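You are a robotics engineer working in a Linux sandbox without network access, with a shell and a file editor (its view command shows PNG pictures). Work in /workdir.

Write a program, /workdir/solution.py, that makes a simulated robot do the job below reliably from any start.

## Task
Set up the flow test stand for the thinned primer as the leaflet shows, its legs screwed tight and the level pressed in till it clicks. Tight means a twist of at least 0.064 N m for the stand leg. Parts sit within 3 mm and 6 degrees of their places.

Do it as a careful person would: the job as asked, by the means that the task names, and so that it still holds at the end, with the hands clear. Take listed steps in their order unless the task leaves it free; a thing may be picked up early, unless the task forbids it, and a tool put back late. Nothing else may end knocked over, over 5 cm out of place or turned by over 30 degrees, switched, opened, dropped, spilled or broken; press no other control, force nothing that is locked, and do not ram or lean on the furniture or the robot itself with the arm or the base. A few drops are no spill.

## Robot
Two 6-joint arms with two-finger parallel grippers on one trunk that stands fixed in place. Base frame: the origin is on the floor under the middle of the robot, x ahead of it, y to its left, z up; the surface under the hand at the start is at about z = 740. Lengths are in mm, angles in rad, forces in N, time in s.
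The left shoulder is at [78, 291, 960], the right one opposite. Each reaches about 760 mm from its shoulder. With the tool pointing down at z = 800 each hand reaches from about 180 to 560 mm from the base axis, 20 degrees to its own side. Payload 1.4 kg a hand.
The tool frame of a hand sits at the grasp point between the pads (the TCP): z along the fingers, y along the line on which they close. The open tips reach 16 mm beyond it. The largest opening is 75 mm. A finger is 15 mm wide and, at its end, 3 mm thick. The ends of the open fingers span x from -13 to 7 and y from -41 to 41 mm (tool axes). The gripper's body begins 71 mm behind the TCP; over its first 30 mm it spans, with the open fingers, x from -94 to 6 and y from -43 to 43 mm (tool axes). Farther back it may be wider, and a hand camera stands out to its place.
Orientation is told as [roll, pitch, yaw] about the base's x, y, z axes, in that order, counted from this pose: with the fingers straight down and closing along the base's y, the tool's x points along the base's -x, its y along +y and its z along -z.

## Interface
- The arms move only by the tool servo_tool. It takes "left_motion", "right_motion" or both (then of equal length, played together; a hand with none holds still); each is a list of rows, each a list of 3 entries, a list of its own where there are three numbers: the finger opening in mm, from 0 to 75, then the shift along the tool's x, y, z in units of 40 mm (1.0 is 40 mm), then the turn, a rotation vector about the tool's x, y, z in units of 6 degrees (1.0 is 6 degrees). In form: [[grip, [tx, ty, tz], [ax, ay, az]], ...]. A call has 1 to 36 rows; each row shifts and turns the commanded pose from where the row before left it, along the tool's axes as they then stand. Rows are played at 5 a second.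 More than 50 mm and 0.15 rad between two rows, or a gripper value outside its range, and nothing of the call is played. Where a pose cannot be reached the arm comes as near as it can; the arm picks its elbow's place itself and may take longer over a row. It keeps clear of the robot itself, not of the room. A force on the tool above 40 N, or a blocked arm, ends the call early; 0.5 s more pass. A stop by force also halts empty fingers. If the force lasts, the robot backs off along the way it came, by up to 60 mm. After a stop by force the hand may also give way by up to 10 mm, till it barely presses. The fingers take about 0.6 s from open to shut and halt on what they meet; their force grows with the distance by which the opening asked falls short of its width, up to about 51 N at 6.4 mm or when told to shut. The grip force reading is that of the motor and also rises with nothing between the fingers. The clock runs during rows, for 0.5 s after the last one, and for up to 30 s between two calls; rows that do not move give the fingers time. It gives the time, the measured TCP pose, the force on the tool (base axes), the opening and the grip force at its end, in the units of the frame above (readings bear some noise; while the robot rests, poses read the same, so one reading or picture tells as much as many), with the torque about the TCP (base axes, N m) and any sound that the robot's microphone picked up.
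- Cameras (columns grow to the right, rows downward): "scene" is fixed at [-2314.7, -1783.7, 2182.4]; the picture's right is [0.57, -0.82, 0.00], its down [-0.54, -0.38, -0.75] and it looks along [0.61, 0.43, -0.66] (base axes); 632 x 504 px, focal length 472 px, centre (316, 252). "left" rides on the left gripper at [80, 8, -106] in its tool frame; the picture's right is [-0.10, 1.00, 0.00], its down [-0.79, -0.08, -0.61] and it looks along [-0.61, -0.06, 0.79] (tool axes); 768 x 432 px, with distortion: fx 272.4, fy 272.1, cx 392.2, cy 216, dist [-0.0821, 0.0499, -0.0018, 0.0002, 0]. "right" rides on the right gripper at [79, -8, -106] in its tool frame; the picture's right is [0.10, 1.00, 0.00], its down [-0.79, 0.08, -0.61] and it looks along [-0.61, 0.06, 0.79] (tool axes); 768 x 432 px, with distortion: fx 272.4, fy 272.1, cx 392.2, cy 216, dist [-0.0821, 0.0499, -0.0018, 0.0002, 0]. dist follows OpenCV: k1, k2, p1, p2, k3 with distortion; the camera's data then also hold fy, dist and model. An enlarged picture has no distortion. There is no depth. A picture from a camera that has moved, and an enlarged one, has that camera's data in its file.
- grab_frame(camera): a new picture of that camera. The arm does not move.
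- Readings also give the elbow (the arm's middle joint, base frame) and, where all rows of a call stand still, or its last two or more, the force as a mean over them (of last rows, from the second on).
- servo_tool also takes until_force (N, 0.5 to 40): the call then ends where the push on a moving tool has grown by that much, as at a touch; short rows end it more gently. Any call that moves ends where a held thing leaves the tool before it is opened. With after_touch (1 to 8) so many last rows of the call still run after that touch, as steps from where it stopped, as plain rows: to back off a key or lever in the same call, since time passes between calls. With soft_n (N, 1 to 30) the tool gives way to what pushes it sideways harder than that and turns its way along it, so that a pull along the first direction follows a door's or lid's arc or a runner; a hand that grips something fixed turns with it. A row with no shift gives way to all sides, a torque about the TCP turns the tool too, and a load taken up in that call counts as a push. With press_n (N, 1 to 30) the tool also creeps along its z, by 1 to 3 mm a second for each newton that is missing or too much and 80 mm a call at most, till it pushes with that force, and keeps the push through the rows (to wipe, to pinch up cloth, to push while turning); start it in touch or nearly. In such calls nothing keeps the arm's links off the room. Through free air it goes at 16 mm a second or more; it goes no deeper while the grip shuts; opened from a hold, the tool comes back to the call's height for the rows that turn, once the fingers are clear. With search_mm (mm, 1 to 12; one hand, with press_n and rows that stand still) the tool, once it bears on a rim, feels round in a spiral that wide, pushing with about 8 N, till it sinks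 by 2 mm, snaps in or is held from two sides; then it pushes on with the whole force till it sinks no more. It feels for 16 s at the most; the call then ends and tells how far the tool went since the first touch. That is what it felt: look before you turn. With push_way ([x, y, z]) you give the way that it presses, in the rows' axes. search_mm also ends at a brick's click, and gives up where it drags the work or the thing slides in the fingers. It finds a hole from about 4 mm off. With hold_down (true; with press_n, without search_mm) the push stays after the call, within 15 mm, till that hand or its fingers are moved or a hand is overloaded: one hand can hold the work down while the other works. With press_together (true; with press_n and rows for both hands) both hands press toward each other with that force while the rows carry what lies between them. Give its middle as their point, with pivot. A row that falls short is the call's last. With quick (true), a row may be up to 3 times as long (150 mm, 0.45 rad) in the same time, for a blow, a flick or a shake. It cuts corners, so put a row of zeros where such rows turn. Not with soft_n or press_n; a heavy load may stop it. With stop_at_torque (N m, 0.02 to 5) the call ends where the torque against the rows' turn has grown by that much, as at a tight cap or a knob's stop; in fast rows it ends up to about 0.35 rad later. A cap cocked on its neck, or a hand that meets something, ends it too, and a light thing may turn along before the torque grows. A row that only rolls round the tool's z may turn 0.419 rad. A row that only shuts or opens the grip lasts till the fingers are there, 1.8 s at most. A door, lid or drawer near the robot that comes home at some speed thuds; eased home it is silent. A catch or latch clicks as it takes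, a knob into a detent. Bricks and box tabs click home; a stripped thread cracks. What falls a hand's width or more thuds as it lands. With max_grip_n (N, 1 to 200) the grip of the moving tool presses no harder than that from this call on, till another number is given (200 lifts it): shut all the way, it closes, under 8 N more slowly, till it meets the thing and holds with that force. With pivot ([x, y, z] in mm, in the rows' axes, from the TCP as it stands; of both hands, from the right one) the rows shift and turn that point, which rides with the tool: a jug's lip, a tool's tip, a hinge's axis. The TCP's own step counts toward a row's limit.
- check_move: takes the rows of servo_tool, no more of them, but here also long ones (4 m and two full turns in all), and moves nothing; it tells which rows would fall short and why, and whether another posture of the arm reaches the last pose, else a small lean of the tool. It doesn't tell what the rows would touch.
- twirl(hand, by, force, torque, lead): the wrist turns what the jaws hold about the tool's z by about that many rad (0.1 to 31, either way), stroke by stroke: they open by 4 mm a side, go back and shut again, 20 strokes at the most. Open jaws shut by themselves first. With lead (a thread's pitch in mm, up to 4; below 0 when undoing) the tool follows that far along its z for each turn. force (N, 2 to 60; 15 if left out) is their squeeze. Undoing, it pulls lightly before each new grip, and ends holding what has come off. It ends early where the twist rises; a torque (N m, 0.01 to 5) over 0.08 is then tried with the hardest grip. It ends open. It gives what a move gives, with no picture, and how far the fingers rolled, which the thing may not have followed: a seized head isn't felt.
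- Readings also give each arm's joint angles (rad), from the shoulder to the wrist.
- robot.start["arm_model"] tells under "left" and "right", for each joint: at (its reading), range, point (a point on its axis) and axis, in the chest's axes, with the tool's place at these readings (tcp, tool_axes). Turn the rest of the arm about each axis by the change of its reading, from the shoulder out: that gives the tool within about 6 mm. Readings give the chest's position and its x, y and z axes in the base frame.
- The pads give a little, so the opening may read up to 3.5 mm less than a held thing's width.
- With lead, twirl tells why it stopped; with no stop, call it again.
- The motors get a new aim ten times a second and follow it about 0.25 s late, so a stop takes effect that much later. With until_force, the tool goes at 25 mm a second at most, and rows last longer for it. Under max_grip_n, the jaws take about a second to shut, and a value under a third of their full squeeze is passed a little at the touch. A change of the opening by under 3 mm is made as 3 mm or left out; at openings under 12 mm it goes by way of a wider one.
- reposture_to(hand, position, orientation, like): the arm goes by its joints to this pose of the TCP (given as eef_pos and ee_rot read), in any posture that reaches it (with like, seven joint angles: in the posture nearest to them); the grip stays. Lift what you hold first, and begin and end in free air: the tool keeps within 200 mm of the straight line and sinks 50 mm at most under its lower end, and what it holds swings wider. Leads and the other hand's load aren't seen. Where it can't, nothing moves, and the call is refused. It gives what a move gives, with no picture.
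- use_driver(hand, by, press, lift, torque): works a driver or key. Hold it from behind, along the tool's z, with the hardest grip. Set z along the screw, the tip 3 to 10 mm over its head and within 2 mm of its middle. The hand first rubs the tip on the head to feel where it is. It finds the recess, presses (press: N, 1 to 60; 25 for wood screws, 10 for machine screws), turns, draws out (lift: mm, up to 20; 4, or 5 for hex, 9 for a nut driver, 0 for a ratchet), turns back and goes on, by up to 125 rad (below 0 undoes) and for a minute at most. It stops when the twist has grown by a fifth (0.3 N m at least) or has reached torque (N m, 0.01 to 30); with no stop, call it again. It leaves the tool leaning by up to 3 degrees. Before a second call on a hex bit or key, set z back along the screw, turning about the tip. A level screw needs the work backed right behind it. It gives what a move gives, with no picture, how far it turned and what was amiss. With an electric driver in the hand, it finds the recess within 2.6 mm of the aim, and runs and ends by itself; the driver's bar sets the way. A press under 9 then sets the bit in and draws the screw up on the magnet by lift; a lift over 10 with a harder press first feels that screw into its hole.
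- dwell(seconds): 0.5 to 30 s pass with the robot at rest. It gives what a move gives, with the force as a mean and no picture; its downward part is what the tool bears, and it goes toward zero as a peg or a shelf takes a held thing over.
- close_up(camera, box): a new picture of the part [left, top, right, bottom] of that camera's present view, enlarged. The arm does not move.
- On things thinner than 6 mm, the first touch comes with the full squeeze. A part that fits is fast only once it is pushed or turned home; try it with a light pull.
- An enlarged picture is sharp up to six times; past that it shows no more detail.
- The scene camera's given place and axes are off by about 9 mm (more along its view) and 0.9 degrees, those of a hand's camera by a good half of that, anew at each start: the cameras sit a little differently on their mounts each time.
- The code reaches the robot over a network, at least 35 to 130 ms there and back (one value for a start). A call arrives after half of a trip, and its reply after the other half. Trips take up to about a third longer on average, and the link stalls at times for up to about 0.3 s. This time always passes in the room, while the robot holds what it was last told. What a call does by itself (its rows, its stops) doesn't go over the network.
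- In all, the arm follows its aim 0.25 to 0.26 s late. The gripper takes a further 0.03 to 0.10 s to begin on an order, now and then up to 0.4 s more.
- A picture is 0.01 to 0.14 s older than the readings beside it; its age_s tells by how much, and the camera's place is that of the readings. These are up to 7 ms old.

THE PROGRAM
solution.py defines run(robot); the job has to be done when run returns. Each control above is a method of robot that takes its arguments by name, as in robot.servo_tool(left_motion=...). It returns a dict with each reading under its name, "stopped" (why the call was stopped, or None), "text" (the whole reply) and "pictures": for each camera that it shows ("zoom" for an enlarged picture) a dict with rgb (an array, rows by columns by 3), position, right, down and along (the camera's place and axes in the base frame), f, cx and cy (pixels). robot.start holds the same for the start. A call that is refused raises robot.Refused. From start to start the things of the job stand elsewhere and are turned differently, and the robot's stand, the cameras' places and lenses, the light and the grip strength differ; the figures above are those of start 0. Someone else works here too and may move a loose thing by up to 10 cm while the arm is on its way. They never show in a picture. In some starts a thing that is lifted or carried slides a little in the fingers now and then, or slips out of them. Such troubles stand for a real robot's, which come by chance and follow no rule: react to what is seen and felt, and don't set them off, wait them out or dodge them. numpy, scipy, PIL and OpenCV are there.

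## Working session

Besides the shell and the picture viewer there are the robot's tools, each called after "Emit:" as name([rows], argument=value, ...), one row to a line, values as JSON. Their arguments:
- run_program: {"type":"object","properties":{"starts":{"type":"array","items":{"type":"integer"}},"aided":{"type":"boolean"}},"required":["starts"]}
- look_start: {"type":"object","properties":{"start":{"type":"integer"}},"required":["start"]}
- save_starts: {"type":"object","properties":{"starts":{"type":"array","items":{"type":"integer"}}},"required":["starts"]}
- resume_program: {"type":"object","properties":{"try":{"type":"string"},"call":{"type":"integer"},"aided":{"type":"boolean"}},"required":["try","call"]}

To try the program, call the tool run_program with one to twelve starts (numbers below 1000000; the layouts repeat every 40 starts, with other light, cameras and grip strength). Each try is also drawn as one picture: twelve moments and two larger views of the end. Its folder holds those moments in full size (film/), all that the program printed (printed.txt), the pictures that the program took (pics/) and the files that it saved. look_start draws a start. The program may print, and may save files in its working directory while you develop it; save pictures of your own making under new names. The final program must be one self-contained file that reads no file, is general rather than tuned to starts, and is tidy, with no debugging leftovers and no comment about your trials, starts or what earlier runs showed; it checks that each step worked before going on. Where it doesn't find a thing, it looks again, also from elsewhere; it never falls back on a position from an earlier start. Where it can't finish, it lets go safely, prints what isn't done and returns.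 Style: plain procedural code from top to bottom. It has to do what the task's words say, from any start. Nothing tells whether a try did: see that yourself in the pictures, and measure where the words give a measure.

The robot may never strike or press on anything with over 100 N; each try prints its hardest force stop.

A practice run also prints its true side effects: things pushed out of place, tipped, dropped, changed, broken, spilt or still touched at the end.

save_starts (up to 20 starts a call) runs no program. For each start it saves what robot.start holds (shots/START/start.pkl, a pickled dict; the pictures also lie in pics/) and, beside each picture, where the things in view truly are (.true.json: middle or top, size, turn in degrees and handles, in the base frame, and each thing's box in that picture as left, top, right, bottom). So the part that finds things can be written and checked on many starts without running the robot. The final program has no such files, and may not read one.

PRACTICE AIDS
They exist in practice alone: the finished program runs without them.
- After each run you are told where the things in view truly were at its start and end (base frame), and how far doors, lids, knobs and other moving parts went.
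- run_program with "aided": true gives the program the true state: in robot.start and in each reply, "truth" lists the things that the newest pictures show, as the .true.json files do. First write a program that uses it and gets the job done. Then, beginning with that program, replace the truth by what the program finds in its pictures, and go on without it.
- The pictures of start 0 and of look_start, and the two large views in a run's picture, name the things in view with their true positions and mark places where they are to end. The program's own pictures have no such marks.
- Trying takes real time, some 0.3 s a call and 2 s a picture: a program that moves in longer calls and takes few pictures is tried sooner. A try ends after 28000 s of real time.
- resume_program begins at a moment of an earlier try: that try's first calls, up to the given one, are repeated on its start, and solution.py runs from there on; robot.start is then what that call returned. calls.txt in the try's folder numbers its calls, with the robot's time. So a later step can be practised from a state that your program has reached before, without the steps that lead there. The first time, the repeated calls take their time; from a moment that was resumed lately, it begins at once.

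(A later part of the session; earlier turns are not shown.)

```bash
cd /workdir; cat src/50_seeing.py src/55_planning.py
```

```text
# ---------------------------------------------------------------- pictures, and fitting drawings to their edges

FULL_VIEW = (0, 0, 768, 432)


def snap(hand, box=FULL_VIEW):
    """A picture of a part of the hand camera's view."""
    shot = STATE["robot"].close_up(camera=hand, box=[int(round(side)) for side in box])["pictures"]["zoom"]
    return develop(hand, shot)


def develop(hand, shot):
    arm = ARMS[hand]
    if "lens" not in arm:
        T = shift(*shot["position"])
        T[:3, :3] = Rotation.from_matrix(np.c_[shot["right"], shot["down"], shot["along"]]).as_matrix()
        arm["lens"] = inv(links(hand, arm["q"])[6]) @ T
    tones = cv2.GaussianBlur(np.sqrt(shot["rgb"].astype(np.float32) + 4), (0, 0), 0.8)
    grain = np.median(norm(tones[::3, 2::3] - tones[::3, :-2:3][:, :tones[0, 2::3].shape[0]], axis=2)) / 2
    T = tool(hand)
    return dict(hand=hand, rgb=shot["rgb"], tones=tones, faint=0.1 + 1.5 * grain, f=shot["f"],
                middle=np.array([shot["cx"], shot["cy"]]) - 0.5, size=np.array(tones.shape[1::-1]),
                cam=T @ arm["lens"], gap=arm["gap"], others=forearm(other(hand)))


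def project(pic, points):
    """Pixels and depths of points."""
    own = (points - pic["cam"][:3, 3]) @ pic["cam"][:3, :3]
    return own[..., :2] / np.maximum(own[..., 2:], 1e-3) * pic["f"] + pic["middle"], own[..., 2]


def framed(pic, points, border=3):
    pixels, depth = project(pic, points)
    return (depth > 15) & (pixels > border).all(-1) & (pixels < pic["size"] - 1 - border).all(-1)


def in_the_way(pic):
    """The parts of the robot that may hide things in this picture."""
    hand = gripper(pic["cam"] @ inv(ARMS[pic["hand"]]["lens"]), pic["gap"] - 0.8)
    hand[0]["solids"] = PALM
    for finger in hand[1:]:
        finger["T"] = finger["T"] @ shift(0.4, 0, 0.4) @ np.diag([1.03, 1.12, 1, 1])
    return hand + pic["others"]


def edges(things, pic, blockers, stride=4.0):
    """Points and directions of the things' edges that the picture shows."""
    eye, found = pic["cam"][:3, 3], [np.zeros((0, 6))]
    for thing in things:
        own_eye = carry(inv(thing["T"]), eye)[0]
        curves = []
        for solid in thing["solids"]:
            if solid["drawn"]:
                away = norm((solid["low"] + solid["high"]) / 2 - own_eye)
                curves += outline(solid, own_eye, max(0.8, stride * away / pic["f"]))
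        if curves:
            E = np.vstack(curves)
            found.append(np.c_[carry(thing["T"], E[:, :3]), E[:, 3:] @ thing["T"][:3, :3].T])
    E = np.vstack(found)
    E = E[framed(pic, E[:, :3])]
    return E[~hidden(blockers, eye, E[:, :3])]


def crossings(pic, pixels, normals, reach):
    """Offsets and strengths of the four best edges that cross each normal."""
    offsets = np.arange(-reach - 1, reach + 1.01, 0.5)
    sideways = normals[:, None, ::-1] * [1.5, -1.5]
    grid = pixels[:, None] + offsets[:, None] * normals[:, None]
    a, b, c = (cv2.remap(pic["tones"], (grid + side * sideways).astype(np.float32), None, cv2.INTER_LINEAR,
                         borderMode=cv2.BORDER_REPLICATE) for side in (-1, 0, 1))
    mean, slant = (a + b + c) / 3, (c - a)[:, 2:-2] / 3
    rise = mean[:, 2:] - mean[:, :-2]
    rise = np.sqrt(np.einsum("ijk,ijk->ij", rise, rise))
    peaks = (rise[:, 1:-1] > rise[:, :-2]) & (rise[:, 1:-1] >= rise[:, 2:])
    peaks = peaks * (rise[:, 1:-1] - 1.2 * np.sqrt(np.einsum("ijk,ijk->ij", slant, slant)))
    best, row = np.argsort(-peaks, axis=1)[:, :4], np.arange(len(pixels))[:, None]
    a, b, c = (rise[row, best + i] for i in range(3))
    strength = np.clip(peaks[row, best] / pic["faint"] - 0.5, 0, None)
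    return (offsets[best + 2] + np.clip(0.25 * (a - c) / np.minimum(a - 2 * b + c, -1e-6), -0.3, 0.3),
            strength / (strength + 1))


def measure(pic, E, about, doubt):
    """How edge points move in the picture with a step, and where edges truly lie; in units of tolerance."""
    pixels, depth = project(pic, E[:, :3])
    ahead = project(pic, E[:, :3] + 0.1 * E[:, 3:])[0] - pixels
    normals = ahead[:, ::-1] * [1, -1] / (norm(ahead, axis=1)[:, None] + 1e-9)
    scale = (pic["f"] / depth)[:, None]
    push = np.c_[normals, -np.sum(normals * (pixels - pic["middle"]), 1) / pic["f"]] @ pic["cam"][:3, :3].T * scale
    J = np.c_[push, np.cross(E[:, :3] - about, push)]
    wander = np.sqrt(np.percentile(np.einsum("ij,jk,ik->i", J, doubt, J), 80))
    offsets, strength = crossings(pic, pixels, normals, round(np.clip(2.5 * wander + 2, 3, 36)))
    tolerance = np.hypot(0.6, 0.13 * scale)
    return J / tolerance, offsets / tolerance, strength


def best_step(J, offsets, strength, expected, prior, doubt, tries):
    """The step that lays most edge points on edges, sought from many beginnings."""
    def match(steps, width, rows=slice(None)):
        miss = (offsets[rows] - (steps @ J[rows].T)[..., None]).astype(np.float32) / np.float32(width)
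        return strength[rows] / (1 + miss * miss) ** 2

    known = inv(prior)
    wander = np.sqrt(np.mean(np.einsum("ij,jk,ik->i", J, doubt, J)))
    steps = np.zeros((1, 6))
    if tries > 1:
        few = DICE.permutation(len(J))[:200]
        steps = DICE.normal(size=(60 * tries, 6)) @ np.linalg.cholesky(doubt).T * DICE.uniform(0.3, 1.4, (60 * tries, 1))
        merit = match(steps, 1.5 + 0.2 * wander, few).max(2).sum(1)
        steps = np.vstack([np.zeros(6), steps[np.argsort(-merit)[:tries]]])
    squares = (J[:, :, None] * J[:, None]).reshape(-1, 36)
    worth = 0.25 / max(1.0, len(J) / 500) ** 0.5
    for width in np.geomspace(2 + 0.25 * wander, 1.5, 7):
        weights = match(steps, width) ** 2
        target = (weights * offsets).sum(2) / (weights.sum(2) + 1e-12)
        weight = np.sqrt(weights.max(2)) * worth * (1.5 / width) ** 2
        sure = (weight @ squares).reshape(-1, 6, 6)
        steps = np.linalg.solve(sure + known, ((weight * target) @ J + known @ expected)[..., None])[..., 0]
    fits = match(steps, 1.5).max(2)
    i = np.argmax(worth * fits.sum(1) - 0.5 * np.einsum("ij,jk,ik->i", steps - expected, known, steps - expected))
    return steps[i], sure[i], fits[i].mean()


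def fit(things, pics, prior, about, blockers, rounds=3, tries=12, stride=4.0):
    """The motion that lays the things' edges on the pictures' edges, its information, the fit's quality and size."""
    total, sure, quality, count = np.eye(4), np.zeros((6, 6)), 0.0, 0
    doubt = prior
    for turn in range(rounds):
        moved = [dict(thing, T=total @ thing["T"]) for thing in things]
        pivot = carry(total, about)[0]
        found = [(pic, edges(moved, pic, blockers(pic, moved), stride)) for pic in pics]
        found = [measure(pic, E, pivot, doubt) for pic, E in found if len(E)]
        count = sum(len(f[0]) for f in found)
        if count < 15:
            return total, np.zeros((6, 6)), 0.0, count
        expected = step_between(total @ shift(*about), shift(*about))
        step, sure, quality = best_step(*(np.vstack(f) for f in zip(*found)), expected, prior, doubt,
                                        tries if turn < rounds - 1 else 1)
        total = motion(step, pivot) @ total
        doubt = inv(sure / 30 + 4 * inv(doubt))
    return total, sure, quality, count


def scenery(*but):
    return [thing for name, thing in THINGS.items() if name not in but]


def find_lens(hand, pics):
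    """Finds the camera's true place on the hand from the fingers' outline."""
    arm = ARMS[hand]
    for prior in (spread(5, 0.006), spread(1, 0.004)):
        pics = [dict(pic, cam=arm["lens"]) for pic in pics]
        fingers = [dict(finger, solids=[FINGER_EDGES]) for finger in gripper(np.eye(4), pics[0]["gap"])[1:]]
        T, _, quality, _ = fit(fingers, pics, prior, arm["lens"][:3, 3], lambda pic, moved: [], 4, 30, 3.0)
        arm["lens"] = inv(T) @ arm["lens"]
    return quality


def locate(pics, rounds=3, tries=8):
    """Finds where the pictures of one hand were taken from, by the fixed things that they show."""
    hand = pics[0]["hand"]
    arm, T = ARMS[hand], tool(hand)
    for pic in pics:
        pic["cam"] = T @ arm["lens"]
    marks = [thing for thing in THINGS.values() if thing.get("fixed")]
    rest = [thing for thing in THINGS.values() if not thing.get("fixed")]
    fixed, sure, quality, count = fit(marks, pics, tool_doubt(hand), T[:3, 3],
                                      lambda pic, moved: moved + rest + in_the_way(pic), rounds, tries, 5.0)
    if quality < 0.25 or count < 60:
        return 0.0
    seen = inv(fixed) @ T
    for pic in pics:
        pic["cam"] = seen @ arm["lens"]
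    STATE["sightings"].append((hand, arm["q"], pushing(hand), seen, inv(sure + inv(spread(30, 0.2)))))
    calibrate()
    arm["miss"] = arm["q"], step_between(true_links(hand, arm["q"], pushing(hand))[6], seen)
    return quality


def fit_part(part, pics, prior, known, about=None, tries=12):
    """The part's pose that fits the pictures best, and how well it fits."""
    about = carry(part["T"], part["middle"])[0] if about is None else about
    moved, _, quality, _ = fit([part], pics, prior, about,
                               lambda pic, moved: moved + known + in_the_way(pic), 4, tries, 4.0)
    return moved @ part["T"], quality


# ---------------------------------------------------------------- keeping clear of things

TIP_SKIN = skin(FINGER[:3], 4.5)
ROOT_SKIN = skin(FINGER[3:], 8)
BODY_SKINS = [skin(PALM[:1], 10), skin(PALM[1:], 18), skin(CAMERA, 14)]
ARM_BONES = [(1, np.array([[264.0, 0, 0]]), 55), (2, np.linspace((60, 0, 50), (200, 0, 60), 4), 50),
             (3, np.array([[0.0, 0, 0], [74, 0, 0], [74, 0, 50]]), 52)]


def obstacles(hand, *but):
    """What a hand has to keep clear of. A part that has not been found may stand anywhere on the bench."""
    unknown = [block(*BENCH_TOP, 0, 2 * kind(name)["middle"][2] - 12) for name in LOOSE[1:] if name not in THINGS]
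    return scenery(*but) + forearm(other(hand)) + [dict(solids=CHEST, T=STATE["base"]), dict(solids=unknown, T=np.eye(4))]


def elbow_room(hand, q, gap, things, enough):
    """How far the fingertips, and the rest of the hand and arm, keep from the things at each set of joint angles."""
    frames = true_links(hand, q)
    T = frames[6]
    fingers = [T @ np.diag([1, side, 1, 1]) @ shift(0, gap / 2, 0) for side in (1, -1)]
    tips = [clearance(F, TIP_SKIN, things, enough[0]) for F in fingers]
    body = ([clearance(F, ROOT_SKIN, things, enough[1]) for F in fingers]
            + [clearance(T, points, things, enough[1] + 1) - 1 for points in BODY_SKINS]
            + [clearance(frames[link], points, things, enough[1] + r) - r for link, points, r in ARM_BONES])
    return np.min(tips, 0), np.min(body, 0)


def leeway(hand, q, things):
    """How far the arm and what it holds keep from the things at each set of joint angles, and where the tool is."""
    arm = ARMS[hand]
    T = true_links(hand, q)[6]
    least = np.minimum(*elbow_room(hand, q, arm["gap"], things, (30, 30)))
    if arm["holds"]:
        name, grasp = arm["holds"]
        least = np.minimum(least, clearance(T @ grasp, THINGS[name]["skin"], things, 30))
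    return least, T[:, :3, 3]


def travel(hand, goal, speed=36.0):
    """Takes the tool to a pose by a way that keeps clear of everything."""
    arm = ARMS[hand]
    STATE["errand"] = [(hand, goal)]
    things = obstacles(hand, *(arm["holds"] or ())[:1])
    start, end = arm["q"], true_joints(hand, goal)[0]
    (first, last), (here, there) = leeway(hand, np.array([start, end]), things)

    def narrowest(a, b):
        """The least leeway on a stretch, not counting the closeness that its ends bring with them."""
        key = a.tobytes() + b.tobytes()
        if key not in known:
            least, places = leeway(hand, np.linspace(a, b, 3 + int(np.abs(a - b).max() / 0.04)), things)
            excused = np.minimum(first + 0.15 * norm(places - here, axis=1), last + 0.15 * norm(places - there, axis=1))
            known[key] = np.where(least < excused - 2, least, 30).min()
        return known[key]

    def stations(T):
        inward = carry(STATE["base"], SHOULDERS[hand])[0] - T[:3, 3]
        inward = inward * [1, 1, 0] / norm(inward[:2])
        poses = [T] + [shift(*(up * Z + back * inward)) @ T @ shift(0, 0, -out)
                       for up in (0, 50, 110, 180, 260) for back, out in ((0, 0), (0, 50), (70, 0), (150, 0))][1:]
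        q, room = true_joints(hand, np.array(poses))
        return q[1:][room[1:] > 0.03]

    known, home = {}, true_joints(hand, rest_pose(hand))[0]
    ways = [[start, a, b, end] for a in [start, *stations(tool(hand))] for b in [end, *stations(goal)]]
    ways += [[a, b, home, c, d] for a, b, c, d in ways]
    ways.sort(key=lambda way: norm(np.diff(way, axis=0) * [2, 2, 1.5, 1, 1, 0.5], axis=1).sum())
    for margin, pace in ((26, speed), (14, speed / 2), (5, speed / 3), (1, speed / 4)):
        for way in ways:
            stretches = [(a, b) for a, b in zip(way, way[1:]) if a is not b]
            if all(narrowest(a, b) > margin for a, b in stretches[:1] + stretches[:0:-1]):
                return follow(hand, [b for a, b in stretches], pace)
    raise Trouble(f"the {hand} arm finds no free way")


def park(*hands):
    """Takes the hands out of each other's way, to where they overlook the bench."""
    for hand in hands:
        if norm(WEIGHTS * step_between(tool(hand), rest_pose(hand))) > 25:
            travel(hand, rest_pose(hand))


def rest_pose(hand):
    side = 1 if hand == "left" else -1
    return STATE["base"] @ hand_pose(280, side * 270, 1030, 0.1, 0.0)


# ---------------------------------------------------------------- choosing grips

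PAD = hull([(x, y, z) for x, z in ((5.5, 14.5), (-3.5, 14.5), (-27, -11), (5.5, -11)) for y in (-50, 50)])
HEADINGS = spin(2, np.radians(np.arange(0, 360, 15)))


def grips(zones, ways=(0,), headings=HEADINGS[:1]):
    """Tool frames in a part's frame, by the finger gap, with how well each holds.

    A zone is a line along the part's axis, midway between the fingers: its place in the part's frame,
    its lower and upper end, the heading of the hand, and the width between the fingers.
    The ways are the tilts of the part (degrees) for which the hand comes from above.
    """
    found = {}
    for (x, y, low, high, heading, width), way in product(zones, np.radians(ways)):
        zone = shift(x, y, (low + high) / 2) @ spin(2, heading) @ spin(1, -way)
        half = (high - low) / 2
        lines = carry(spin(1, way), [(side, 0, z) for side in (-2, 2) for z in np.arange(0.25 - half, half, 0.5)])
        top = abs(np.cos(way)) * half
        depths = (6.5, 10, 17, 27) if top > 13 else (6.5, 10, 17) if top > 1 else (4.5, 8, 14)
        for pitch, depth in product(np.radians(np.arange(-30, 71, 10)), depths):
            G = hand_pose(0, 0, 0, pitch, 0)
            tries = shift(np.arange(-22.0, 23), 0, top - depth - carry(G, PAD["corners"])[:, 2].min()) @ G
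            inside = distance(PAD, carry(inv(tries), lines).reshape(-1, 3)).reshape(len(tries), 2, -1)
            touch = np.clip(-inside, 0, 1.5).sum(2).min(1) / 3
            deep = carry(inv(tries), (0, 0, top - 3))[:, 0, 2] < -4
            i = np.argmax(np.convolve(np.minimum(touch, max(14, depth - 3)) - 9 * deep, [1, 2, 3, 2, 1], "same"))
            if touch[i] > 3:
                hold = np.interp(touch[i], (0, 12, 17, 24), (0, 2, 2, 2.6))
                found.setdefault(width, []).extend((H @ zone @ tries[i], hold) for H in headings)
    return {width: tuple(np.array(column) for column in zip(*rows)) for width, rows in found.items()}


def slanted_grips(part):
    """Pinches across the level's head with the hand far forward and rolled, so that its camera clears the bench."""
    pitch, heading, roll, ahead, up = (grid.ravel() for grid in np.meshgrid(
        np.radians(np.arange(45, 66, 2.5)), np.radians(np.arange(-50, 51, 5)), np.radians(np.arange(-65, 66, 5)),
        (7.0, 10.0), np.arange(0, 17, 2.0)))
    T = hand_pose(*carry(part["T"], (0, 0, 14.5))[0], pitch, heading) @ spin(2, roll) @ shift(0, 0, -ahead)
    return {22: (inv(part["T"]) @ backed(T, up[:, None]), 8 - up - 0.8 * ahead - 16 * T[:, 2, 1] ** 2)}


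def backed(T, height):
    """Tool frames drawn back upward, the way that the open fingers come to a part."""
    way = Z - T[..., 2:3, 1] * T[..., :3, 1]
    way = height * way / (norm(way, axis=-1, keepdims=True) + 1e-9)
    return shift(*np.moveaxis(way, -1, 0)) @ T


def rate(hand, T, gap, things, heights=(0, 14, 32, 55), slack=0.0):
    """How well the hand can stand at each pose and come to it from above; -99 where it cannot."""
    shape, T = T.shape[:-2], T.reshape(-1, 4, 4)
    good = np.flatnonzero((T[:, 2, 2] < 0.2) & (np.abs(T[:, 2, 1]) < 0.55 + 0.3 * slack))
    worst = np.ones((3, len(T)))
    for height in heights:
        room = true_joints(hand, backed(T[good], height))[1]
        worst[0, good] = np.minimum(worst[0, good], room / 0.3)
        good = good[room > 0.06 - 0.02 * slack]
    for height in heights:
        if len(good):
            tips, body = elbow_room(hand, true_joints(hand, backed(T[good], height))[0], gap, things, (3.5, 15))
            worst[1:, good] = np.minimum(worst[1:, good], [(tips + slack) / (3.5 + slack), (body + slack) / (15 + slack)])
            good = good[(tips + slack > 0.8) & (body + slack > 3)]
    q, eye = true_joints(hand, T[good])[0], carry(T[good], (80, 0, -106))[:, 0]
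    merit = np.full(len(T), -99.0)
    merit[good] = (np.sqrt(worst[:, good]).sum(0) * 1.5 - 0.8 * (tilt(T[good]) - 2.75) ** 2
                   - 2 * T[good, 2, 1] ** 2 - q ** 2 @ [0.3, 0, 0, 0, 0.2, 0.05] - 0.05 * np.maximum(35 - eye[:, 2], 0))
    for _, pose in filter(lambda errand: errand[0] == hand, STATE["shunned"]):
        unlike = np.sum((T - pose)[:, :2, 3] ** 2, 1) / 70 ** 2 + np.sum((T - pose)[:, :3, :3] ** 2, (1, 2)) / 0.4
        merit -= 1.2 * np.exp(-unlike)
    return merit.reshape(shape)


def turns_of(part):
    """The turns that leave a part as it is."""
    return HEADINGS if part["round"] else np.eye(4)[None]


def chances(name, T, spare=8, slack=0.0, choice=None):
    """For each hand and grip in turn: how well it takes or leaves the part at this pose, and the tool in its frame."""
    part, merits, tools = THINGS[name], [], []
    for hand, (width, (G, hold)) in product(HANDS, (choice or part["grips"]).items()):
        G = G[None] if choice else turns_of(part)[:, None] @ G
        things = obstacles(hand, name)
        merit = rate(hand, T @ G, width + spare, things + [dict(part, T=T)], slack=slack)
        good = merit > -50
        merit[good] = np.minimum(merit[good], rate(hand, T @ G[good], width, things, (0,), slack))
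        merit += hold / 2
        merits.append(merit.max(0))
        tools += [dict(hand=hand, width=width, grip=G[turn, i]) for i, turn in enumerate(merit.argmax(0))]
    return np.concatenate(merits) + STATE["whim"] * DICE.normal(size=len(tools)) / 3, tools


def any_grip(name):
    """The best way to get hold of a part that is hard to get at."""
    part = THINGS[name]
    for spare, slack, slanted in ((8, 0, False), (5, 1, False), (7, 1, True), (5, 2.5, False), (5, 2.5, True)):
        if not slanted or name == "level":
            merits, tools = chances(name, part["T"], spare, slack, slanted_grips(part) if slanted else None)
            if merits.max() > -20:
                return dict(tools[merits.argmax()], slanted=slanted)
    raise Impasse(f"no hand can get at the {name}")


def resting(part, x, y, heading, lean, floor=0.0):
    """A part's frame where it rests with its middle over a point, leaning toward the heading."""
    T = spin(2, heading) @ spin(1, lean) @ shift(*-part["middle"])
    return shift(x, y, floor - carry(T, part["skin"])[..., 2].min(-1)) @ T


def free_spots(name):
    """Places on the bench with room for a part and the hand, the handiest first."""
    x, y = np.meshgrid(np.arange(-190, 250, 20.0), np.arange(-370, 380, 20.0))
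    spots, size = shift(x.ravel(), y.ravel(), 4), THINGS[name]["size"]
    room = clearance(spots, np.array([[0, 0, 0], [0, 0, 20.0]]), scenery(name, "room"), size + 60)
    spots = spots[:, :3, 3]
    away = norm((spots - carry(STATE["base"], (340, 0, 740))) * [1.4, 1, 0], axis=1)
    merit = room - 0.2 * away + 10 * STATE["whim"] * DICE.normal(size=len(spots))
    merit[(room < 12 + (20 if name.startswith("leg") else size)) | (away > 520)] = -np.inf
    for _ in range(5):
        spot = spots[merit.argmax()]
        merit[norm(spots - spot, axis=1) < 110] -= 1000
        yield spot[:2]


def free_poses(name, spot, lean, floor=0.0):
    """The poses with that tilt in which a part has room over a spot."""
    part = THINGS[name]
    headings = np.radians(np.arange(0, 360, 30) if lean or not part["round"] else [0])
    poses = resting(part, *spot, headings, lean, floor)
    return poses[clearance(poses, part["skin"], scenery(name, "room"), 15) > 12]


def next_move(name, goals):
    """The first move of the best way to bring a part to one of the goals, with up to two stops in between."""
    part = THINGS[name]
    first, tools = chances(name, part["T"])
    ends = np.array([chances(name, goal)[0] - 0.2 * (goal - goals[0])[2, 3] for goal in goals])
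    last = ends.max(0)
    if (first + last).max() > 0:
        best = (first + last).argmax()
        return dict(tools[best], goal=goals[ends[:, best].argmax()], final=True)
    if min(first.max(), last.max()) < -20:
        return None
    stops, merits = [part["T"]], [np.full(len(first), -99.0)]
    for spot in free_spots(name):
        stops += [T for lean in np.radians(part["stops"]) for T in free_poses(name, spot, lean)]
        merits += [chances(name, T)[0] for T in stops[len(merits):]]
        M = np.array(merits)
        there, onward = (M + first).max(1), (M + last).max(1)
        between = (M[:, None] + M).max(2)
        ways = np.minimum(there, np.maximum(onward, np.minimum(between, onward).max(1) - 4))
        if ways.max() > 6:
            break
    if ways.max() < -4:
        return None
    best = np.argmax(ways + 0.1 * (there + np.maximum(onward, 0)))
    return dict(tools[(M[best] + first).argmax()], goal=stops[best], final=False)
```

```bash
cd /workdir; cat src/60_finding.py src/20_drawings.py; cat t_common.py t_far2.py t_drop.py t_dall.py t_quit.py; cat tr.sh lg
```

```text
# ---------------------------------------------------------------- finding the bench and the things on it

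def tint(pic, colour):
    """Where the picture has that colour."""
    if colour not in pic:
        rgb = cv2.GaussianBlur(pic["rgb"].astype(np.float32) / 255, (0, 0), 0.8)
        h, s, v = np.moveaxis(cv2.cvtColor(rgb, cv2.COLOR_RGB2HSV), 2, 0)
        hue, width, least, most, light = colour
        s = s * (s * v > 0.07)
        pic[colour] = np.float32((np.abs((h - hue + 180) % 360 - 180) < width) & (least <= s) & (s <= most) & (v <= light))
    return pic[colour]


def lookup(pic, image, points):
    """The image's values where the points appear."""
    u, v = np.moveaxis(np.clip(project(pic, points)[0].round(), 0, pic["size"] - 1).astype(int), -1, 0)
    return image[v, u] * framed(pic, points, 0)


def find_bench(pics):
    """Puts the bench frame roughly in place by the blue plate and the brown boards beside it."""
    x, y = np.meshgrid(np.arange(-100, 1200, 8.0), np.arange(-900, 900, 8.0), indexing="ij")
    ground = carry(STATE["base"], np.stack([x, y, 748 + 0 * x], -1))
    blue, brown = (np.mean([lookup(pic, tint(pic, colour), ground) for pic in pics], 0) for colour in (BLUE, BROWN))
    u, v = np.meshgrid(*[np.arange(-344, 345, 8.0)] * 2, indexing="ij")

    def stamp(solids, turn):
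        own = carry(spin(2, -turn), np.stack([u, v, 5 + 0 * u], -1)).reshape(-1, 3)
        d = np.min([distance(dict(s, planes=s["planes"][s["planes"][:, 2] == 0]), own) for s in solids], 0)
        return np.select([d < 0, d < 25], [1, -0.5]).reshape(u.shape).astype(np.float32)

    best = (0, None)
    for turn in np.radians(np.arange(-90, 91, 4)):
        merit = (cv2.filter2D(blue, -1, stamp(BASE_PLATE[:1], turn))
                 + 0.3 * cv2.filter2D(brown, -1, stamp([LEG_TRAY[0], HOLDER_STRIP[0]], turn)))
        i = np.unravel_index(merit.argmax(), merit.shape)
        if merit[i] > best[0]:
            best = merit[i], shift(x[i], y[i], 740) @ spin(2, turn)
    if best[0] < 120:
        return False
    STATE["base"] = inv(best[1])
    STATE["errors"][:] = 0
    STATE["doubt"] = np.diag(np.r_[12, 12, 4, 0.002, 0.002, 0.04, ERRORS[6:]] ** 2)
    STATE["sightings"].clear()
    for name, solids in (("plate", BASE_PLATE), ("leg tray", LEG_TRAY), ("holders", HOLDER_STRIP),
                         ("gun tray", GUN_TRAY)):
        THINGS[name] = dict(solids=solids, T=np.eye(4), fixed=True, board=True)
    for name, solids in (("room", ROOM), ("gun", SPRAY_GUN), ("rests", RESTS)):
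        THINGS[name] = dict(solids=solids, T=np.eye(4))
    return True


def ridges(tones, faint):
    """How clearly an edge passes each pixel, for eight directions of its normal."""
    dx, dy = (cv2.Sobel(tones, -1, *order, scale=0.125) for order in ((1, 0), (0, 1)))
    rises = np.array([norm(dx * np.cos(a) + dy * np.sin(a), axis=2) for a in np.arange(8) * np.pi / 8], np.float32)
    strength = np.clip((rises - 1.5 * np.roll(rises, 4, 0)) / np.float32(faint) - 0.5, 0, None)
    return strength / (strength + 1.5)


def covered(pic, things):
    """Where in the picture the things are."""
    u, v = np.meshgrid(*(np.arange(1.5, n, 4) for n in pic["size"]))
    rays = np.stack([u - pic["middle"][0], v - pic["middle"][1], pic["f"] + 0 * u], -1) * 1500 / pic["f"]
    mask = hidden(things, pic["cam"][:3, 3], carry(pic["cam"], rays.reshape(-1, 3))).reshape(u.shape)
    return cv2.dilate(cv2.resize(mask.astype(np.float32), tuple(pic["size"])), np.ones((5, 5)))


def off_boards(pic):
    """Where the picture shows none of the boards, and where none of their edges."""
    if "plain" not in pic:
        boards = [thing for thing in THINGS.values() if "board" in thing]
        pic["plain"] = 1 - covered(pic, boards), np.ones(pic["size"][::-1], np.float32)
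        for pixel in project(pic, edges(boards, pic, boards, 1.5)[:, :3])[0]:
            cv2.circle(pic["plain"][1], pixel.round().astype(int), 2, 0.0, -1)
    return pic["plain"]


def evidence(part, grid, pics, known):
    """How much the pictures show something like the part at each point, where no known thing accounts for it."""
    votes, voices = np.zeros(len(grid)), np.full(len(grid), 0.6)
    for pic in pics:
        eye, robot = pic["cam"][:3, 3], in_the_way(pic)
        bare, unlined = off_boards(pic)
        clear = unlined * (1 - covered(pic, [thing for thing in known if "board" not in thing] + robot))
        like = cv2.blur(tint(pic, part["colour"]), (3, 3))
        if part["colour"] not in (RED, BLACK):
            like *= cv2.dilate(unlined * ridges(pic["tones"], pic["faint"]).max(0), np.ones((5, 5))) * (0.6 + 0.4 * bare)
        like += sum(2 * tint(pic, colour) for colour, _ in part["marks"])
        rows = np.flatnonzero(framed(pic, grid))
        rows = rows[~hidden(known + robot, eye, grid[rows])]
        blur = 0.5 * min(part["size"], 50) * pic["f"] / eye[2]
        for total, image in ((votes, like * clear), (voices, clear)):
            total[rows] += lookup(pic, cv2.GaussianBlur(image, (0, 0), blur), grid[rows])
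    return votes / voices * (1 - grid[:, 2] / 400)


def spots(part, pics, known):
    """The points with the most evidence of the part, not counting what the first survey showed there too."""
    (x0, x1, y0, y1), pace = BENCH_TOP, min(part["size"] / 2.5, 12)
    grid = np.stack(np.meshgrid(np.arange(x0, x1 - 100, pace), np.arange(y0, y1, pace), [12.0, 28, 48, 72, 105, 140]), -1)
    grid = grid.reshape(-1, 3)
    merit = evidence(part, grid, pics, known) - 0.8 * evidence(part, grid, *STATE["first survey"])
    while merit.max() > 0.03:
        spot = grid[merit.argmax()]
        yield spot
        merit[norm((grid - spot) * [1, 1, 0.6], axis=1) < min(1.2 * part["size"], 45)] = 0


def aimed(pic, part, spot, known):
    """What a picture tells around a spot, as seen straight on: eight layers of edges, then one for each colour."""
    eye = pic["cam"][:3, 3]
    ahead = (spot - eye) / norm(spot - eye)
    right = np.cross(pic["cam"][:3, 1], ahead)
    right /= norm(right)
    pace = max(part["size"] / 26, 0.6)
    view = dict(cam=shift(*eye), f=norm(spot - eye) / pace, middle=np.array([64, 64]), size=np.array([128, 128]))
    view["cam"][:3, :3] = np.c_[right, np.cross(ahead, right), ahead]
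    u, v = np.meshgrid(*[np.arange(-64, 64) * pace] * 2)
    plane = spot + u[..., None] * right + v[..., None] * view["cam"][:3, 1]
    before = (eye + (plane[::2, ::2] - eye) * (1 - 0.3 * part["size"] / norm(spot - eye))).reshape(-1, 3)
    shown = framed(pic, before) & ~hidden(known + in_the_way(pic), eye, before)
    shown = cv2.erode(cv2.resize(shown.reshape(64, 64).astype(np.float32), (128, 128)), np.ones((3, 3)))
    pixels = project(pic, plane)[0].astype(np.float32)
    detail = pic["f"] / view["f"]

    def warped(image):
        return cv2.remap(cv2.GaussianBlur(image, (0, 0), 0.4 * detail), pixels, None, cv2.INTER_LINEAR,
                         borderMode=cv2.BORDER_REPLICATE)

    bare, unlined = off_boards(pic)
    lines = ridges(warped(pic["tones"]), 0.5 * pic["faint"] * min(detail, 1))
    lines = np.array([cv2.blur(cv2.dilate(layer, np.ones((2, 2))), (2, 2), anchor=(0, 0)) for layer in lines])
    usual = np.array([cv2.GaussianBlur(layer, (0, 0), 6) for layer in lines])
    lines = (lines - 0.08 - (usual + usual.mean(0)) / 2) * (warped(unlined) if detail < 3 else 1)
    own = tint(pic, part["colour"])
    colours = [warped((part["colour"] not in (SHINY, GREY)) * 0.4 * own * bare - 0.6 * (1 - own))]
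    colours += [warped(tint(pic, colour)) - 0.3 for colour, _ in part["marks"]]
    return dict(view, layers=(np.concatenate([lines, colours]) * shown).ravel(), shown=shown[44:84, 44:84].mean(),
                worth=shown[44:84, 44:84].mean() * min(detail, 1.5))


def likeness(part, T, view, offsets):
    """How much the view looks like the part at this pose, shifted by each of the offsets."""
    thing = dict(part, T=T)
    E = np.vstack([edges([thing], view, [thing], 4.0), edges([dict(solids=part["streaks"], T=T)], view, [], 4.0)])
    pixels = project(view, E[:, :3])[0]
    du, dv = (project(view, E[:, :3] + 0.1 * E[:, 3:])[0] - pixels).T
    paint = [carry(T, part["middle"] + 0.9 * (part["skin"][::len(part["skin"]) // 25] - part["middle"]))]
    for _, points in part["marks"]:
        points = carry(T, points)
        paint.append(points[~hidden([thing], view["cam"][:3, 3], points)])
    layers = [np.round(np.arctan2(du, -dv) * 8 / np.pi) % 8] + [[8 + i] * len(p) for i, p in enumerate(paint)]
    cells = np.concatenate(layers) * 128 ** 2 + np.vstack([pixels, project(view, np.vstack(paint))[0]]).round() @ [1, 128]
    middle = carry(T, part["middle"])
    moves = (project(view, middle + offsets)[0] - project(view, middle)[0]).round() @ [1, 128]
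    return view["layers"].take((cells + moves[:, None]).astype(int), mode="clip").sum(1)


def views_of(part, spot, pics, known):
    """The best four views of a spot."""
    views = [aimed(pic, part, spot, known) for pic in pics if framed(pic, spot[None], -40)[0]]
    return sorted(views, key=lambda view: -view["worth"])[:4]


def poses_at(part, spot, views, leans):
    """The poses near a spot that look most like the part, no two of them turned alike; the best first."""
    steps = np.arange(-9, 10) * max(part["size"] / 16, 1.2)
    found = []
    for lean in np.radians(leans):
        headings = np.linspace(0, 360, 1 + int(max(24, 0.7 * part["size"]) * (np.sin(lean) if part["round"] else 1)), False)
        for T in resting(part, *spot[:2], np.radians(headings), lean):
            floors = spot[2] - carry(T, part["middle"])[0, 2] + np.arange(-12, 13, 6)
            offsets = np.stack(np.meshgrid(steps, steps, np.r_[0, 3, 6, 12, 18, floors[floors > 20]]), -1).reshape(-1, 3)
            merit = sum(likeness(part, T, view, offsets) for view in views) - 0.3 * np.minimum(offsets[:, 2], 30)
            found.append((merit.max(), shift(*offsets[merit.argmax()]) @ T))
    poses, axes = [], np.s_[:3, 2 * part["round"]:3]
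    for merit, T in sorted(found, key=lambda pose: -pose[0]):
        if all(norm((T - better)[axes]) > 0.2 for _, better in poses):
            poses.append((merit, T))
    return poses


def settled(part, T, within=0.06):
    """The pose made true to the way that the part rests, where it comes close to that."""
    middle, leans = carry(T, part["middle"])[0], np.radians(part["rests"])
    error = leans[np.abs(leans - tilt(T)).argmin()] - tilt(T)
    heading = spin(2, np.arctan2(T[1, 2], T[0, 2]))
    if abs(error) < within:
        T = motion(np.r_[0, 0, 0, error * heading[:3, 1]], middle) @ T
    if part["round"] and np.sin(tilt(T)) > 0.1:
        T = shift(*T[:3, 3]) @ heading @ spin(1, tilt(T))
    points = carry(T, part["skin"])
    floors = [thing for thing in THINGS.values() if "skin" not in thing]
    gap = clearance(np.eye(4)[None], points[points[:, 2] < points[:, 2].min() + 1.5], floors, 10)[0]
    return shift(0, 0, -gap * (abs(gap) < 4.5)) @ T


def proof(part, pics, known, tries):
    """How sure it is that the part stands near its pose, and that pose as fitted to the pictures."""
    T, quality = fit_part(part, pics, spread(max(part["size"] / 20, 2), 0.1), known, tries=tries)
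    gap = min(carry(T, part["skin"])[:, 2].min(), clearance(T[None], part["skin"], known, 10)[0])
    if abs(gap) > 8 or clearance(T[None], part["middle"][None], known, 1)[0] < 0:
        return 0.0, T
    alike = sum(likeness(part, T, view, np.zeros((1, 3)))[0]
                for view in views_of(part, carry(T, part["middle"])[0], pics, known))
    return max(alike, 0) * (quality - 0.15) * (1.6 if part["streaks"] else 1), T


def best_pose(part, spot, pics, known, leans, effort):
    """How sure it is that the part lies near a spot, and its pose there."""
    views = views_of(part, spot, pics, known)
    poses = poses_at(part, spot, views, leans) if views else []
    found = [proof(dict(part, T=T), pics, known, effort + 2) for merit, T in poses[:effort]
             if merit > max(0.6 * poses[0][0], 5)]
    for _ in range(effort // 3 if found else 0):
        found.append(proof(dict(part, T=max(found, key=lambda pose: pose[0])[1]), pics, known, effort + 2))
    return max(found, key=lambda pose: pose[0], default=(0.0, shift(*spot)))


# ---------------------------------------------------------------- drawings of the bench and the parts

PLATE_TOP, TRAY_TOP = 12.0, 6.0
STUDS = [(54.0, 0.0), (-22.82, 48.94), (-22.82, -48.94)]
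SOCKET = (-48.0, 0.0)
BRACKETS = (5.1, -105.1)
LEG_PEGS, RING_REST = [(-150, 140), (-150, 190), (-150, 240)], (10, 190)


def board(x0, x1, y0, y1, low, top, screw_inset, screw_top):
    """A board that is screwed to the bench at its corners."""
    return [block(x0, x1, y0, y1, low, top)] + [
        disc(3.3, screw_top, x, y)
        for x in (x0 + screw_inset[0], x1 - screw_inset[0])
        for y in (y0 + screw_inset[1], y1 - screw_inset[1])]


def holder(x, half, top, bore):
    return [block(x - half, x + half, -240 - half, -240 + half, TRAY_TOP, top, bore=bore),
            disc(bore, top, x, -240), disc(bore, TRAY_TOP, x, -240)]


BASE_PLATE = (
    board(-64.6, 79.5, -144.5, 79.5, 1.5, 11.1, (10.55, 11.5), 13.15)
    + [turned([(31.8, 12), (31.8, 19), (29, 19), (27, 17.15), (27, 12)])]
    + [turned([(3, 12), (3, 22.7), (2, 24.2), (0, 24.2)], x, y) for x, y in STUDS]
    + [block(-28.73, 39.02, y, y + 2.7, 12, 19.9) for y in (-131.02, -81.98)]
    + [block(x, x + 2.7, y, y + 11, 12, 19.9) for x in (-28.73, 36.32) for y in (-128.32, -92.98)])
LEG_TRAY = board(-185, 80, 110, 270, 1, 5.9, (8, 8), 7.15)
RESTS = [block(-30, 50, y - 4, y + 4, 6, 18, False) for y in (154, 226)] + [rod(3, 11, 15, *peg) for peg in LEG_PEGS]
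HOLDER_STRIP = (board(-185, 80, -285, -195, 1, 5.9, (8, 8), 7.15)
                + holder(30, 32.7, 58, 25.7) + holder(-70, 29, 20, 22) + holder(-150, 17.7, 18, 4.6))
GUN_TRAY = board(-190, 115, -625, -420, 1, 5.9, (8, 8), 7.15)
BENCH_TOP = (-238, 445, -420, 440)
ROOM = [block(-238, 445, -1500, 440, -60, 0, False),
        block(-900, 500, 440, 500, -60, 900, False),
        block(445, 500, -1500, 440, -60, 900, False)]
SPRAY_GUN = [block(-180, 105, -615, -432, 0, 62, False),
             block(-180, 350, -1200, -630, 0, 280, False),
             block(125, 350, -1000, -510, 0, 280, False)]
CHEST = [block(-200, 164, -420, 420, 835, 880, False), block(-200, 115, -110, 110, 300, 835, False),
         rod(70, 880, 970, 60, 300), rod(70, 880, 970, 60, -300), rod(60, 880, 1500)]
SHEET = [(-97.5, 210, 1), (-97.5, -210, 1), (36.5, -210, 266), (36.5, 210, 266)]
LEAFLET = [hull(SHEET + [(96.5, 210, 0), (96.5, -210, 0)], [(SHEET[i - 1], SHEET[i]) for i in range(4)]),
           block(-113, -97, -212, 212, 0, 0.6, False)]

LEG = [turned([(0, 13), (3.4, 13), (3.4, 0), (8, 0), (8, 13), (8, 80.8), (9, 80.8), (9, 110), (4, 110), (4, 122.5),
               (2.5, 124), (0, 124)])]
BEAKER = [turned([(0, 0), (26, 0), (26, 15), (26, 27), (26, 39), (26, 51), (26, 60), (24, 60), (24, 2), (0, 2)])]
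CUP = [turned([(0, 0), (5.2, 0), (5.2, 6.5), (25, 22), (25, 50), (29, 50), (29, 66), (22.9, 66), (21.8, 65),
               (21.8, 23), (0, 9)])]
SIEVE = [turned([(0, 0), (19.9, 0), (22.2, 12), (29, 12), (29, 28), (26.9, 28), (18.4, 1.2), (0, 1.2)])]
LEVEL = [turned([(0, 0), (3.85, 0), (3.85, 8.5), (11, 8.5), (11, 19.9), (10.4, 20.6), (9, 21), (4, 21),
                 (2.4, 21), (0, 21)])]
RING = ([turned([(25.7, 0), (68, 0), (68, 8), (25.7, 8), (25.7, 0)]),
         turned([(10.8, 8), (10.8, 10.7), (4.5, 10.7), (0, 10.7)], *SOCKET)]
        + [disc(4.6, 8, x, y) for x, y in STUDS])
WATCH = [hull([(sx * (30 - a), sy * (22 - b), 8.5 + sz * (8.5 - c))
               for sx in (1, -1) for sy in (1, -1) for sz in (1, -1)
               for a, b, c in ((0, 3, 3), (3, 0, 3), (3, 3, 0))],
              [line for side in (1, -1) for out, z in ((0.8, 15.6), (0.4, 2)) for line in (
                  [(side * (30 - out), y, z) for y in (-18, 18)], [(x, side * (22 - out), z) for x in (-26, 26)])]),
         block(3.5, 24.5, -18, 18, 17, 17.4), disc(5.5, 18, -14, 10), disc(5.5, 18, -14, -10)]

FINGER_EDGE = np.array([
    (5.95, 24.93, -54.45), (5.88, 19.88, -41.94), (5.88, 13.09, -25.98), (5.54, 7.39, -11.23),
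    (5.66, 4.87, 3.02), (5.8, 2.66, 14.56), (4.93, 0.17, 15.37), (-3.1, 0, 14.99), (-8.05, 0, 11.1),
    (-17.46, 0, 0.95), (-30.97, 0.89, -14.03), (-44.06, 1.75, -29.46)])
FINGER_CUTS = [(16, -6, 2.9), (0, -19.5, 5.6), (-11, -29.5, 7.6), (-38, -58, 18.5), (-55, -96, 25.5), (-63, -96, 25.5)]
FINGER = [hull([(x, y, z) for z, back, thick in pair for x in (back, 6) for y in (0, thick)])
          for pair in zip(FINGER_CUTS, FINGER_CUTS[1:])]
FINGER_EDGES = hull(FINGER[0]["corners"], list(zip(FINGER_EDGE, FINGER_EDGE[1:])))
PALM = [block(-95, 6, -43, 43, -87, -60, False), block(-96, -44, -22, 22, -108, -87, False),
        rod(31, -200, -87, -44)]
CAMERA = [block(-20, 75, -13, 13, -128, -116, False), block(68, 106, -24, 24, -141, -103, False)]


import pickle, time, os
np.set_printoptions(precision=2, suppress=True, linewidth=200)
DEPTH, CALLS, SHOWN, TW = [0], [0], [0], []
def note(*a):
    with open("log.txt", "a") as f:
        f.write(" " * DEPTH[0] + " ".join(" ".join(("%.2f" % x if isinstance(x, (float, np.floating)) else str(x)).split()) for x in a) + "\n")
def when(): return "c%d t%d" % (CALLS[0], STATE["reply"]["time"])
def deg(step): return step * [1, 1, 1, 57.3, 57.3, 57.3]
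def desc(T):
    h = np.arctan2(-T[0, 1], T[1, 1]); M = spin(2, -h) @ T
    return "p%d h%d" % (np.degrees(np.arctan2(M[0, 2], -M[2, 2])), np.degrees(h))
def where(T): return "(%.1f %.1f %.1f t%.0f h%.0f)" % (*T[:3, 3], np.degrees(tilt(T)), np.degrees(np.arctan2(T[1, 0], T[0, 0])))
def overlay(pic,things,col=(0,255,0),im=None,gamma=.7):
    a=(255*(pic['rgb']/255)**gamma).astype(np.uint8) if im is None else im
    E=edges(things,pic,list(THINGS.values())+in_the_way(pic),5.0)
    for u in project(pic,E[:,:3])[0]: cv2.circle(a,tuple(np.round(u*16).astype(int)),9,col,-1,cv2.LINE_AA,4)
    return a
def show(pics, tag=""):
    for pic in pics:
        a = np.ascontiguousarray(overlay(pic, list(THINGS.values()))[::-1, ::-1, ::-1])
        cv2.putText(a, "%d %s" % (SHOWN[0], tag), (5, 20), 0, .6, (0, 0, 255), 2)
        cv2.imwrite("o%03d.jpg" % SHOWN[0], a)
        pickle.dump((tag, {k: v for k, v in pic.items() if isinstance(k, str) and k not in ("tones", "plain")}, {n: t["T"].copy() for n, t in THINGS.items()}, ARMS[pic["hand"]]["lens"]), open("shown%03d.pkl" % SHOWN[0], "wb"))
        SHOWN[0] += 1
def checkpoint(tag=""):
    slim = {n: {k: v for k, v in t.items() if k not in ("grips",)} for n, t in THINGS.items()}
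    pickle.dump((dict({k: v for k, v in STATE.items() if k not in ("robot", "reply", "first survey")}, calls=CALLS[0]), ARMS, slim), open("cp_%d.pkl" % CALLS[0], "wb"))
    if STATE["first survey"][0] and not os.path.exists("first.pkl"):
        pics, known = STATE["first survey"]
        pickle.dump(([{k: v for k, v in pic.items() if isinstance(k, str) and k not in ("tones", "plain")} for pic in pics], [{k: v for k, v in t.items() if k != "grips"} for t in known]), open("first.pkl", "wb"))
    note("== checkpoint", tag, when())
def resume(robot, path):
    wake(robot)
    st, ar, th = pickle.load(open("/workdir/runs/" + path, "rb"))
    CALLS[0] = st.get("calls", 0)
    STATE.update(st); ARMS.update(ar); THINGS.update(th)
    for n, t in THINGS.items():
        if n.split()[0] in PARTS and "skin" in t: t.update(PARTS[n.split()[0]])
    first = "/workdir/runs/" + path.split("/")[0] + "/first.pkl"
    if os.path.exists(first):
        STATE["first survey"] = pickle.load(open(first, "rb"))
        for pic in STATE["first survey"][0]: pic["tones"] = cv2.GaussianBlur(np.sqrt(pic["rgb"].astype(np.float32) + 4), (0, 0), 0.8)
    read(robot.start)
def feel(hand):
    r = STATE["reply"]
    return "F %s M %s lean %s gap %.1f %.0fN" % (np.array(r[hand + "_contact_force"]), np.array(r[hand + "_moment"]), ((ARMS[hand]["aim"] - ARMS[hand]["q"]) * 1000).round(), ARMS[hand]["gap"], r[hand + "_grip_force"])
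class Counted:
    def __init__(self, robot): self.robot = robot; self.start = robot.start; self.Refused = robot.Refused
    def __getattr__(self, name):
        def call(**k):
            CALLS[0] += 1
            r = getattr(self.robot, name)(**k)
            if "heard:" in r.get("text", ""): note("SOUND", r["text"].partition("heard:")[2][:60], r.get("heard"), "c%d" % CALLS[0])
            return r
        return call
_wake = wake
def wake(robot):
    CALLS[0] = SHOWN[0] = DEPTH[0] = 0
    _wake(Counted(robot))
def trace(fname, before=None, after=None):
    inner = globals().get(fname)
    if inner is None: return
    def outer(*a, **k):
        kept = before(*a, **k) if before else None
        DEPTH[0] += 1
        try:
            r = inner(*a, **k)
        except Trouble as why:
            DEPTH[0] -= 1
            if not getattr(why, "told", 0): note("TROUBLE in", fname, why, when(), np.array(TW) if TW else ""); why.told = 1
            raise
        DEPTH[0] -= 1
        if after: after(r, kept, *a, **k)
        return r
    globals()[fname] = outer
def _inspect_after(pics, T0, name, *a, **k):
    T = THINGS[name]["T"]
    note("inspect", name, np.array(QUAL[-2:]), where(T), "moved", deg(step_between(T0, T)).round(1), "pic", SHOWN[0])
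    show(pics[:1], name)
QUAL = []
def _refit_after(r, k, name, pics, *a, **kw):
    QUAL.append(r)
    if r < 0.27:
        note("poor fit", name, r, where(THINGS[name]["T"]), "pic", SHOWN[0]); show(pics[:1], "poor " + name)
trace("refit", None, _refit_after)
trace("inspect", lambda name, *a, **k: THINGS[name]["T"].copy(), _inspect_after)
trace("set_grip", None, lambda r, k, hand, gap, force=None: force and DEPTH[0] and THINGS.get("level", {}).get("placed") and note("grip", force, feel(hand), when()))
def _bear_after(r, k, hand, force):
    note("bear", force, (tool(hand) @ FINGERTIP)[:3, 3], feel(hand), when())
trace("bear_down", None, _bear_after)
trace("touch_down", None, lambda r, k, hand, pose: note("touch", hand, desc(pose), (tool(hand) @ FINGERTIP)[:3, 3], feel(hand), when()))
def _held_after(r, g0, hand, pics, *a):
    name, g = ARMS[hand]["holds"]
    note("held", name, r, "moved", deg(step_between(g0, g)).round(1), where(THINGS[name]["T"]), "pic", SHOWN[0])
    show(pics[:1], "held " + name)
trace("refit_held", lambda hand, *a: ARMS[hand]["holds"][1], _held_after)
trace("take", lambda name, move: note("take", name, move["hand"], move["width"], desc(THINGS[name]["T"] @ move["grip"]), "grip at", move["grip"][:3, 3].round(), "final" if move.get("final") else "VIA", when()), lambda r, k, name, move: note(" took", feel(move["hand"])))
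trace("facing", None, lambda r, k, hand, goal: note("put", where(r), desc(r @ inv(ARMS[hand]["holds"][1])), when()))
trace("sink", lambda hand, goal, *a: CALLS[0], lambda r, c, hand, goal, *a: note("sink", r, "in", CALLS[0] - c, deg(step_between(goal, tool(hand) @ ARMS[hand]["holds"][1])).round(1), feel(hand)))
trace("twist", None, lambda r, k, *a: TW.append(r))
trace("screw_tight", lambda *a: TW.clear(), lambda *a: (note("twists", np.array(TW), when()), TW.clear()))
trace("tuck", None, lambda r, k, hand, goal: note("tuck", deg(step_between(goal, tool(hand) @ ARMS[hand]["holds"][1])).round(1), feel(hand)))
trace("back_out", lambda hand: tool(hand), lambda r, T, hand: note("back_out", hand, deg(step_between(T, tool(hand))).round(), leeway(hand, ARMS[hand]["q"][None], obstacles(hand))[0]))
trace("confirm", None, lambda r, k, name, pics: name in THINGS or note("gone:", name))
def _survey_after(pics, k, *a):
    SURVEY[:] = pics
    if "level" in THINGS or "ring" in THINGS:
        pickle.dump(([{k: v for k, v in pic.items() if isinstance(k, str) and k not in ("tones", "plain")} for pic in pics], {n: (t["T"].copy(), t.get("fixed"), t.get("placed")) for n, t in THINGS.items()}, {h: ARMS[h]["lens"] for h in HANDS}), open("survey_%d.pkl" % CALLS[0], "wb"))
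SURVEY = []
trace("survey", None, _survey_after)
trace("search", lambda *a: time.process_time(), lambda T, t, name, *a: note("search", name, None if T is None else where(T), "%.0fs" % (time.process_time() - t)))
trace("peer", lambda p, *a: note("peer", p.round(), when()), lambda pics, *a: show(pics, "peer"))
trace("find_all", lambda: note("find_all", when()), lambda *a: (show(SURVEY[:2], "survey"), note("placed:", [n for n, t in THINGS.items() if t.get("placed")]), checkpoint("found")))
trace("advance", None, lambda *a: checkpoint(undone()[0][0] if undone() else "end"))
for _f in ("fetch", "free_hands", "review", "find_bearings", "lay_down", "press_level"):
    trace(_f, lambda *a, _f=_f: note(_f, *a, when()))
for _f in ("travel", "put", "leave", "bring"):
    trace(_f)

def bring(*a):
    note("next: bring", a[0], "level at", where(THINGS["level"]["T"]))
    raise STATE["robot"].Refused("enough")
def run(robot):
    t = round(robot.start["time"])
    resume(robot, {34: "043_start19/cp_30.pkl", 175: "043_start19/cp_82.pkl", 137: "045_start29/cp_69.pkl"}[min((34, 175, 137), key=lambda a: abs(a - t))])
    try:
        work()
    except (Trouble, robot.Refused) as why:
        note("end", why)

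RND = np.random.default_rng(int(time.time() * 1000) % 100000)
DROPPED, MOVES = set(), [0]
_follow = follow
def follow(hand, path, speed, free=True):
    holds = ARMS[hand]["holds"]
    if not holds: MOVES[0] = 0
    if holds and holds[0].split()[0] in TO_DROP and holds[0] not in DROPPED:
        MOVES[0] += 1
        if MOVES[0] == 3 or MOVES[0] == 2 and RND.random() < 0.35:
            rows = paced(hand, path, speed)
            _follow(hand, [rows[RND.integers(len(rows))]] if MOVES[0] == 2 else rows[:1 + RND.integers(len(rows))], speed)
            DROPPED.add(holds[0]); note("DROP", holds[0], where(tool(hand) @ holds[1]), when())
            lose(hand)
            set_grip(hand, ARMS[hand]["gap"] + 4); set_grip(hand, 0)
            raise Trouble("dropped on purpose")
    return _follow(hand, path, speed, free)

TO_DROP = ["stopwatch", "beaker", "cup", "level", "sieve", "ring"]
_find_all = find_all
FAILS = [0]
def find_all():
    try: _find_all()
    except Impasse:
        raise STATE["robot"].Refused("given up")

_find_all = find_all
def find_all():
    try: _find_all()
    except Impasse:
        raise STATE["robot"].Refused("given up")
#!/bin/bash
# troubles of all tries of a run
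for d in $(ls -d /workdir/runs/$1* | sort -V); do echo "## $(basename $d)"; grep -E "TROUBLE|SOUND${2:+|$2}" $d/log.txt | sed 's/^ *//' | cut -c1-${W:-150}; done
#!/bin/bash
# lg [run prefix] : the log of a run
d=$(ls -d /workdir/runs/$1* | tail -1); echo $d; cut -c1-${W:-200} $d/log.txt
```

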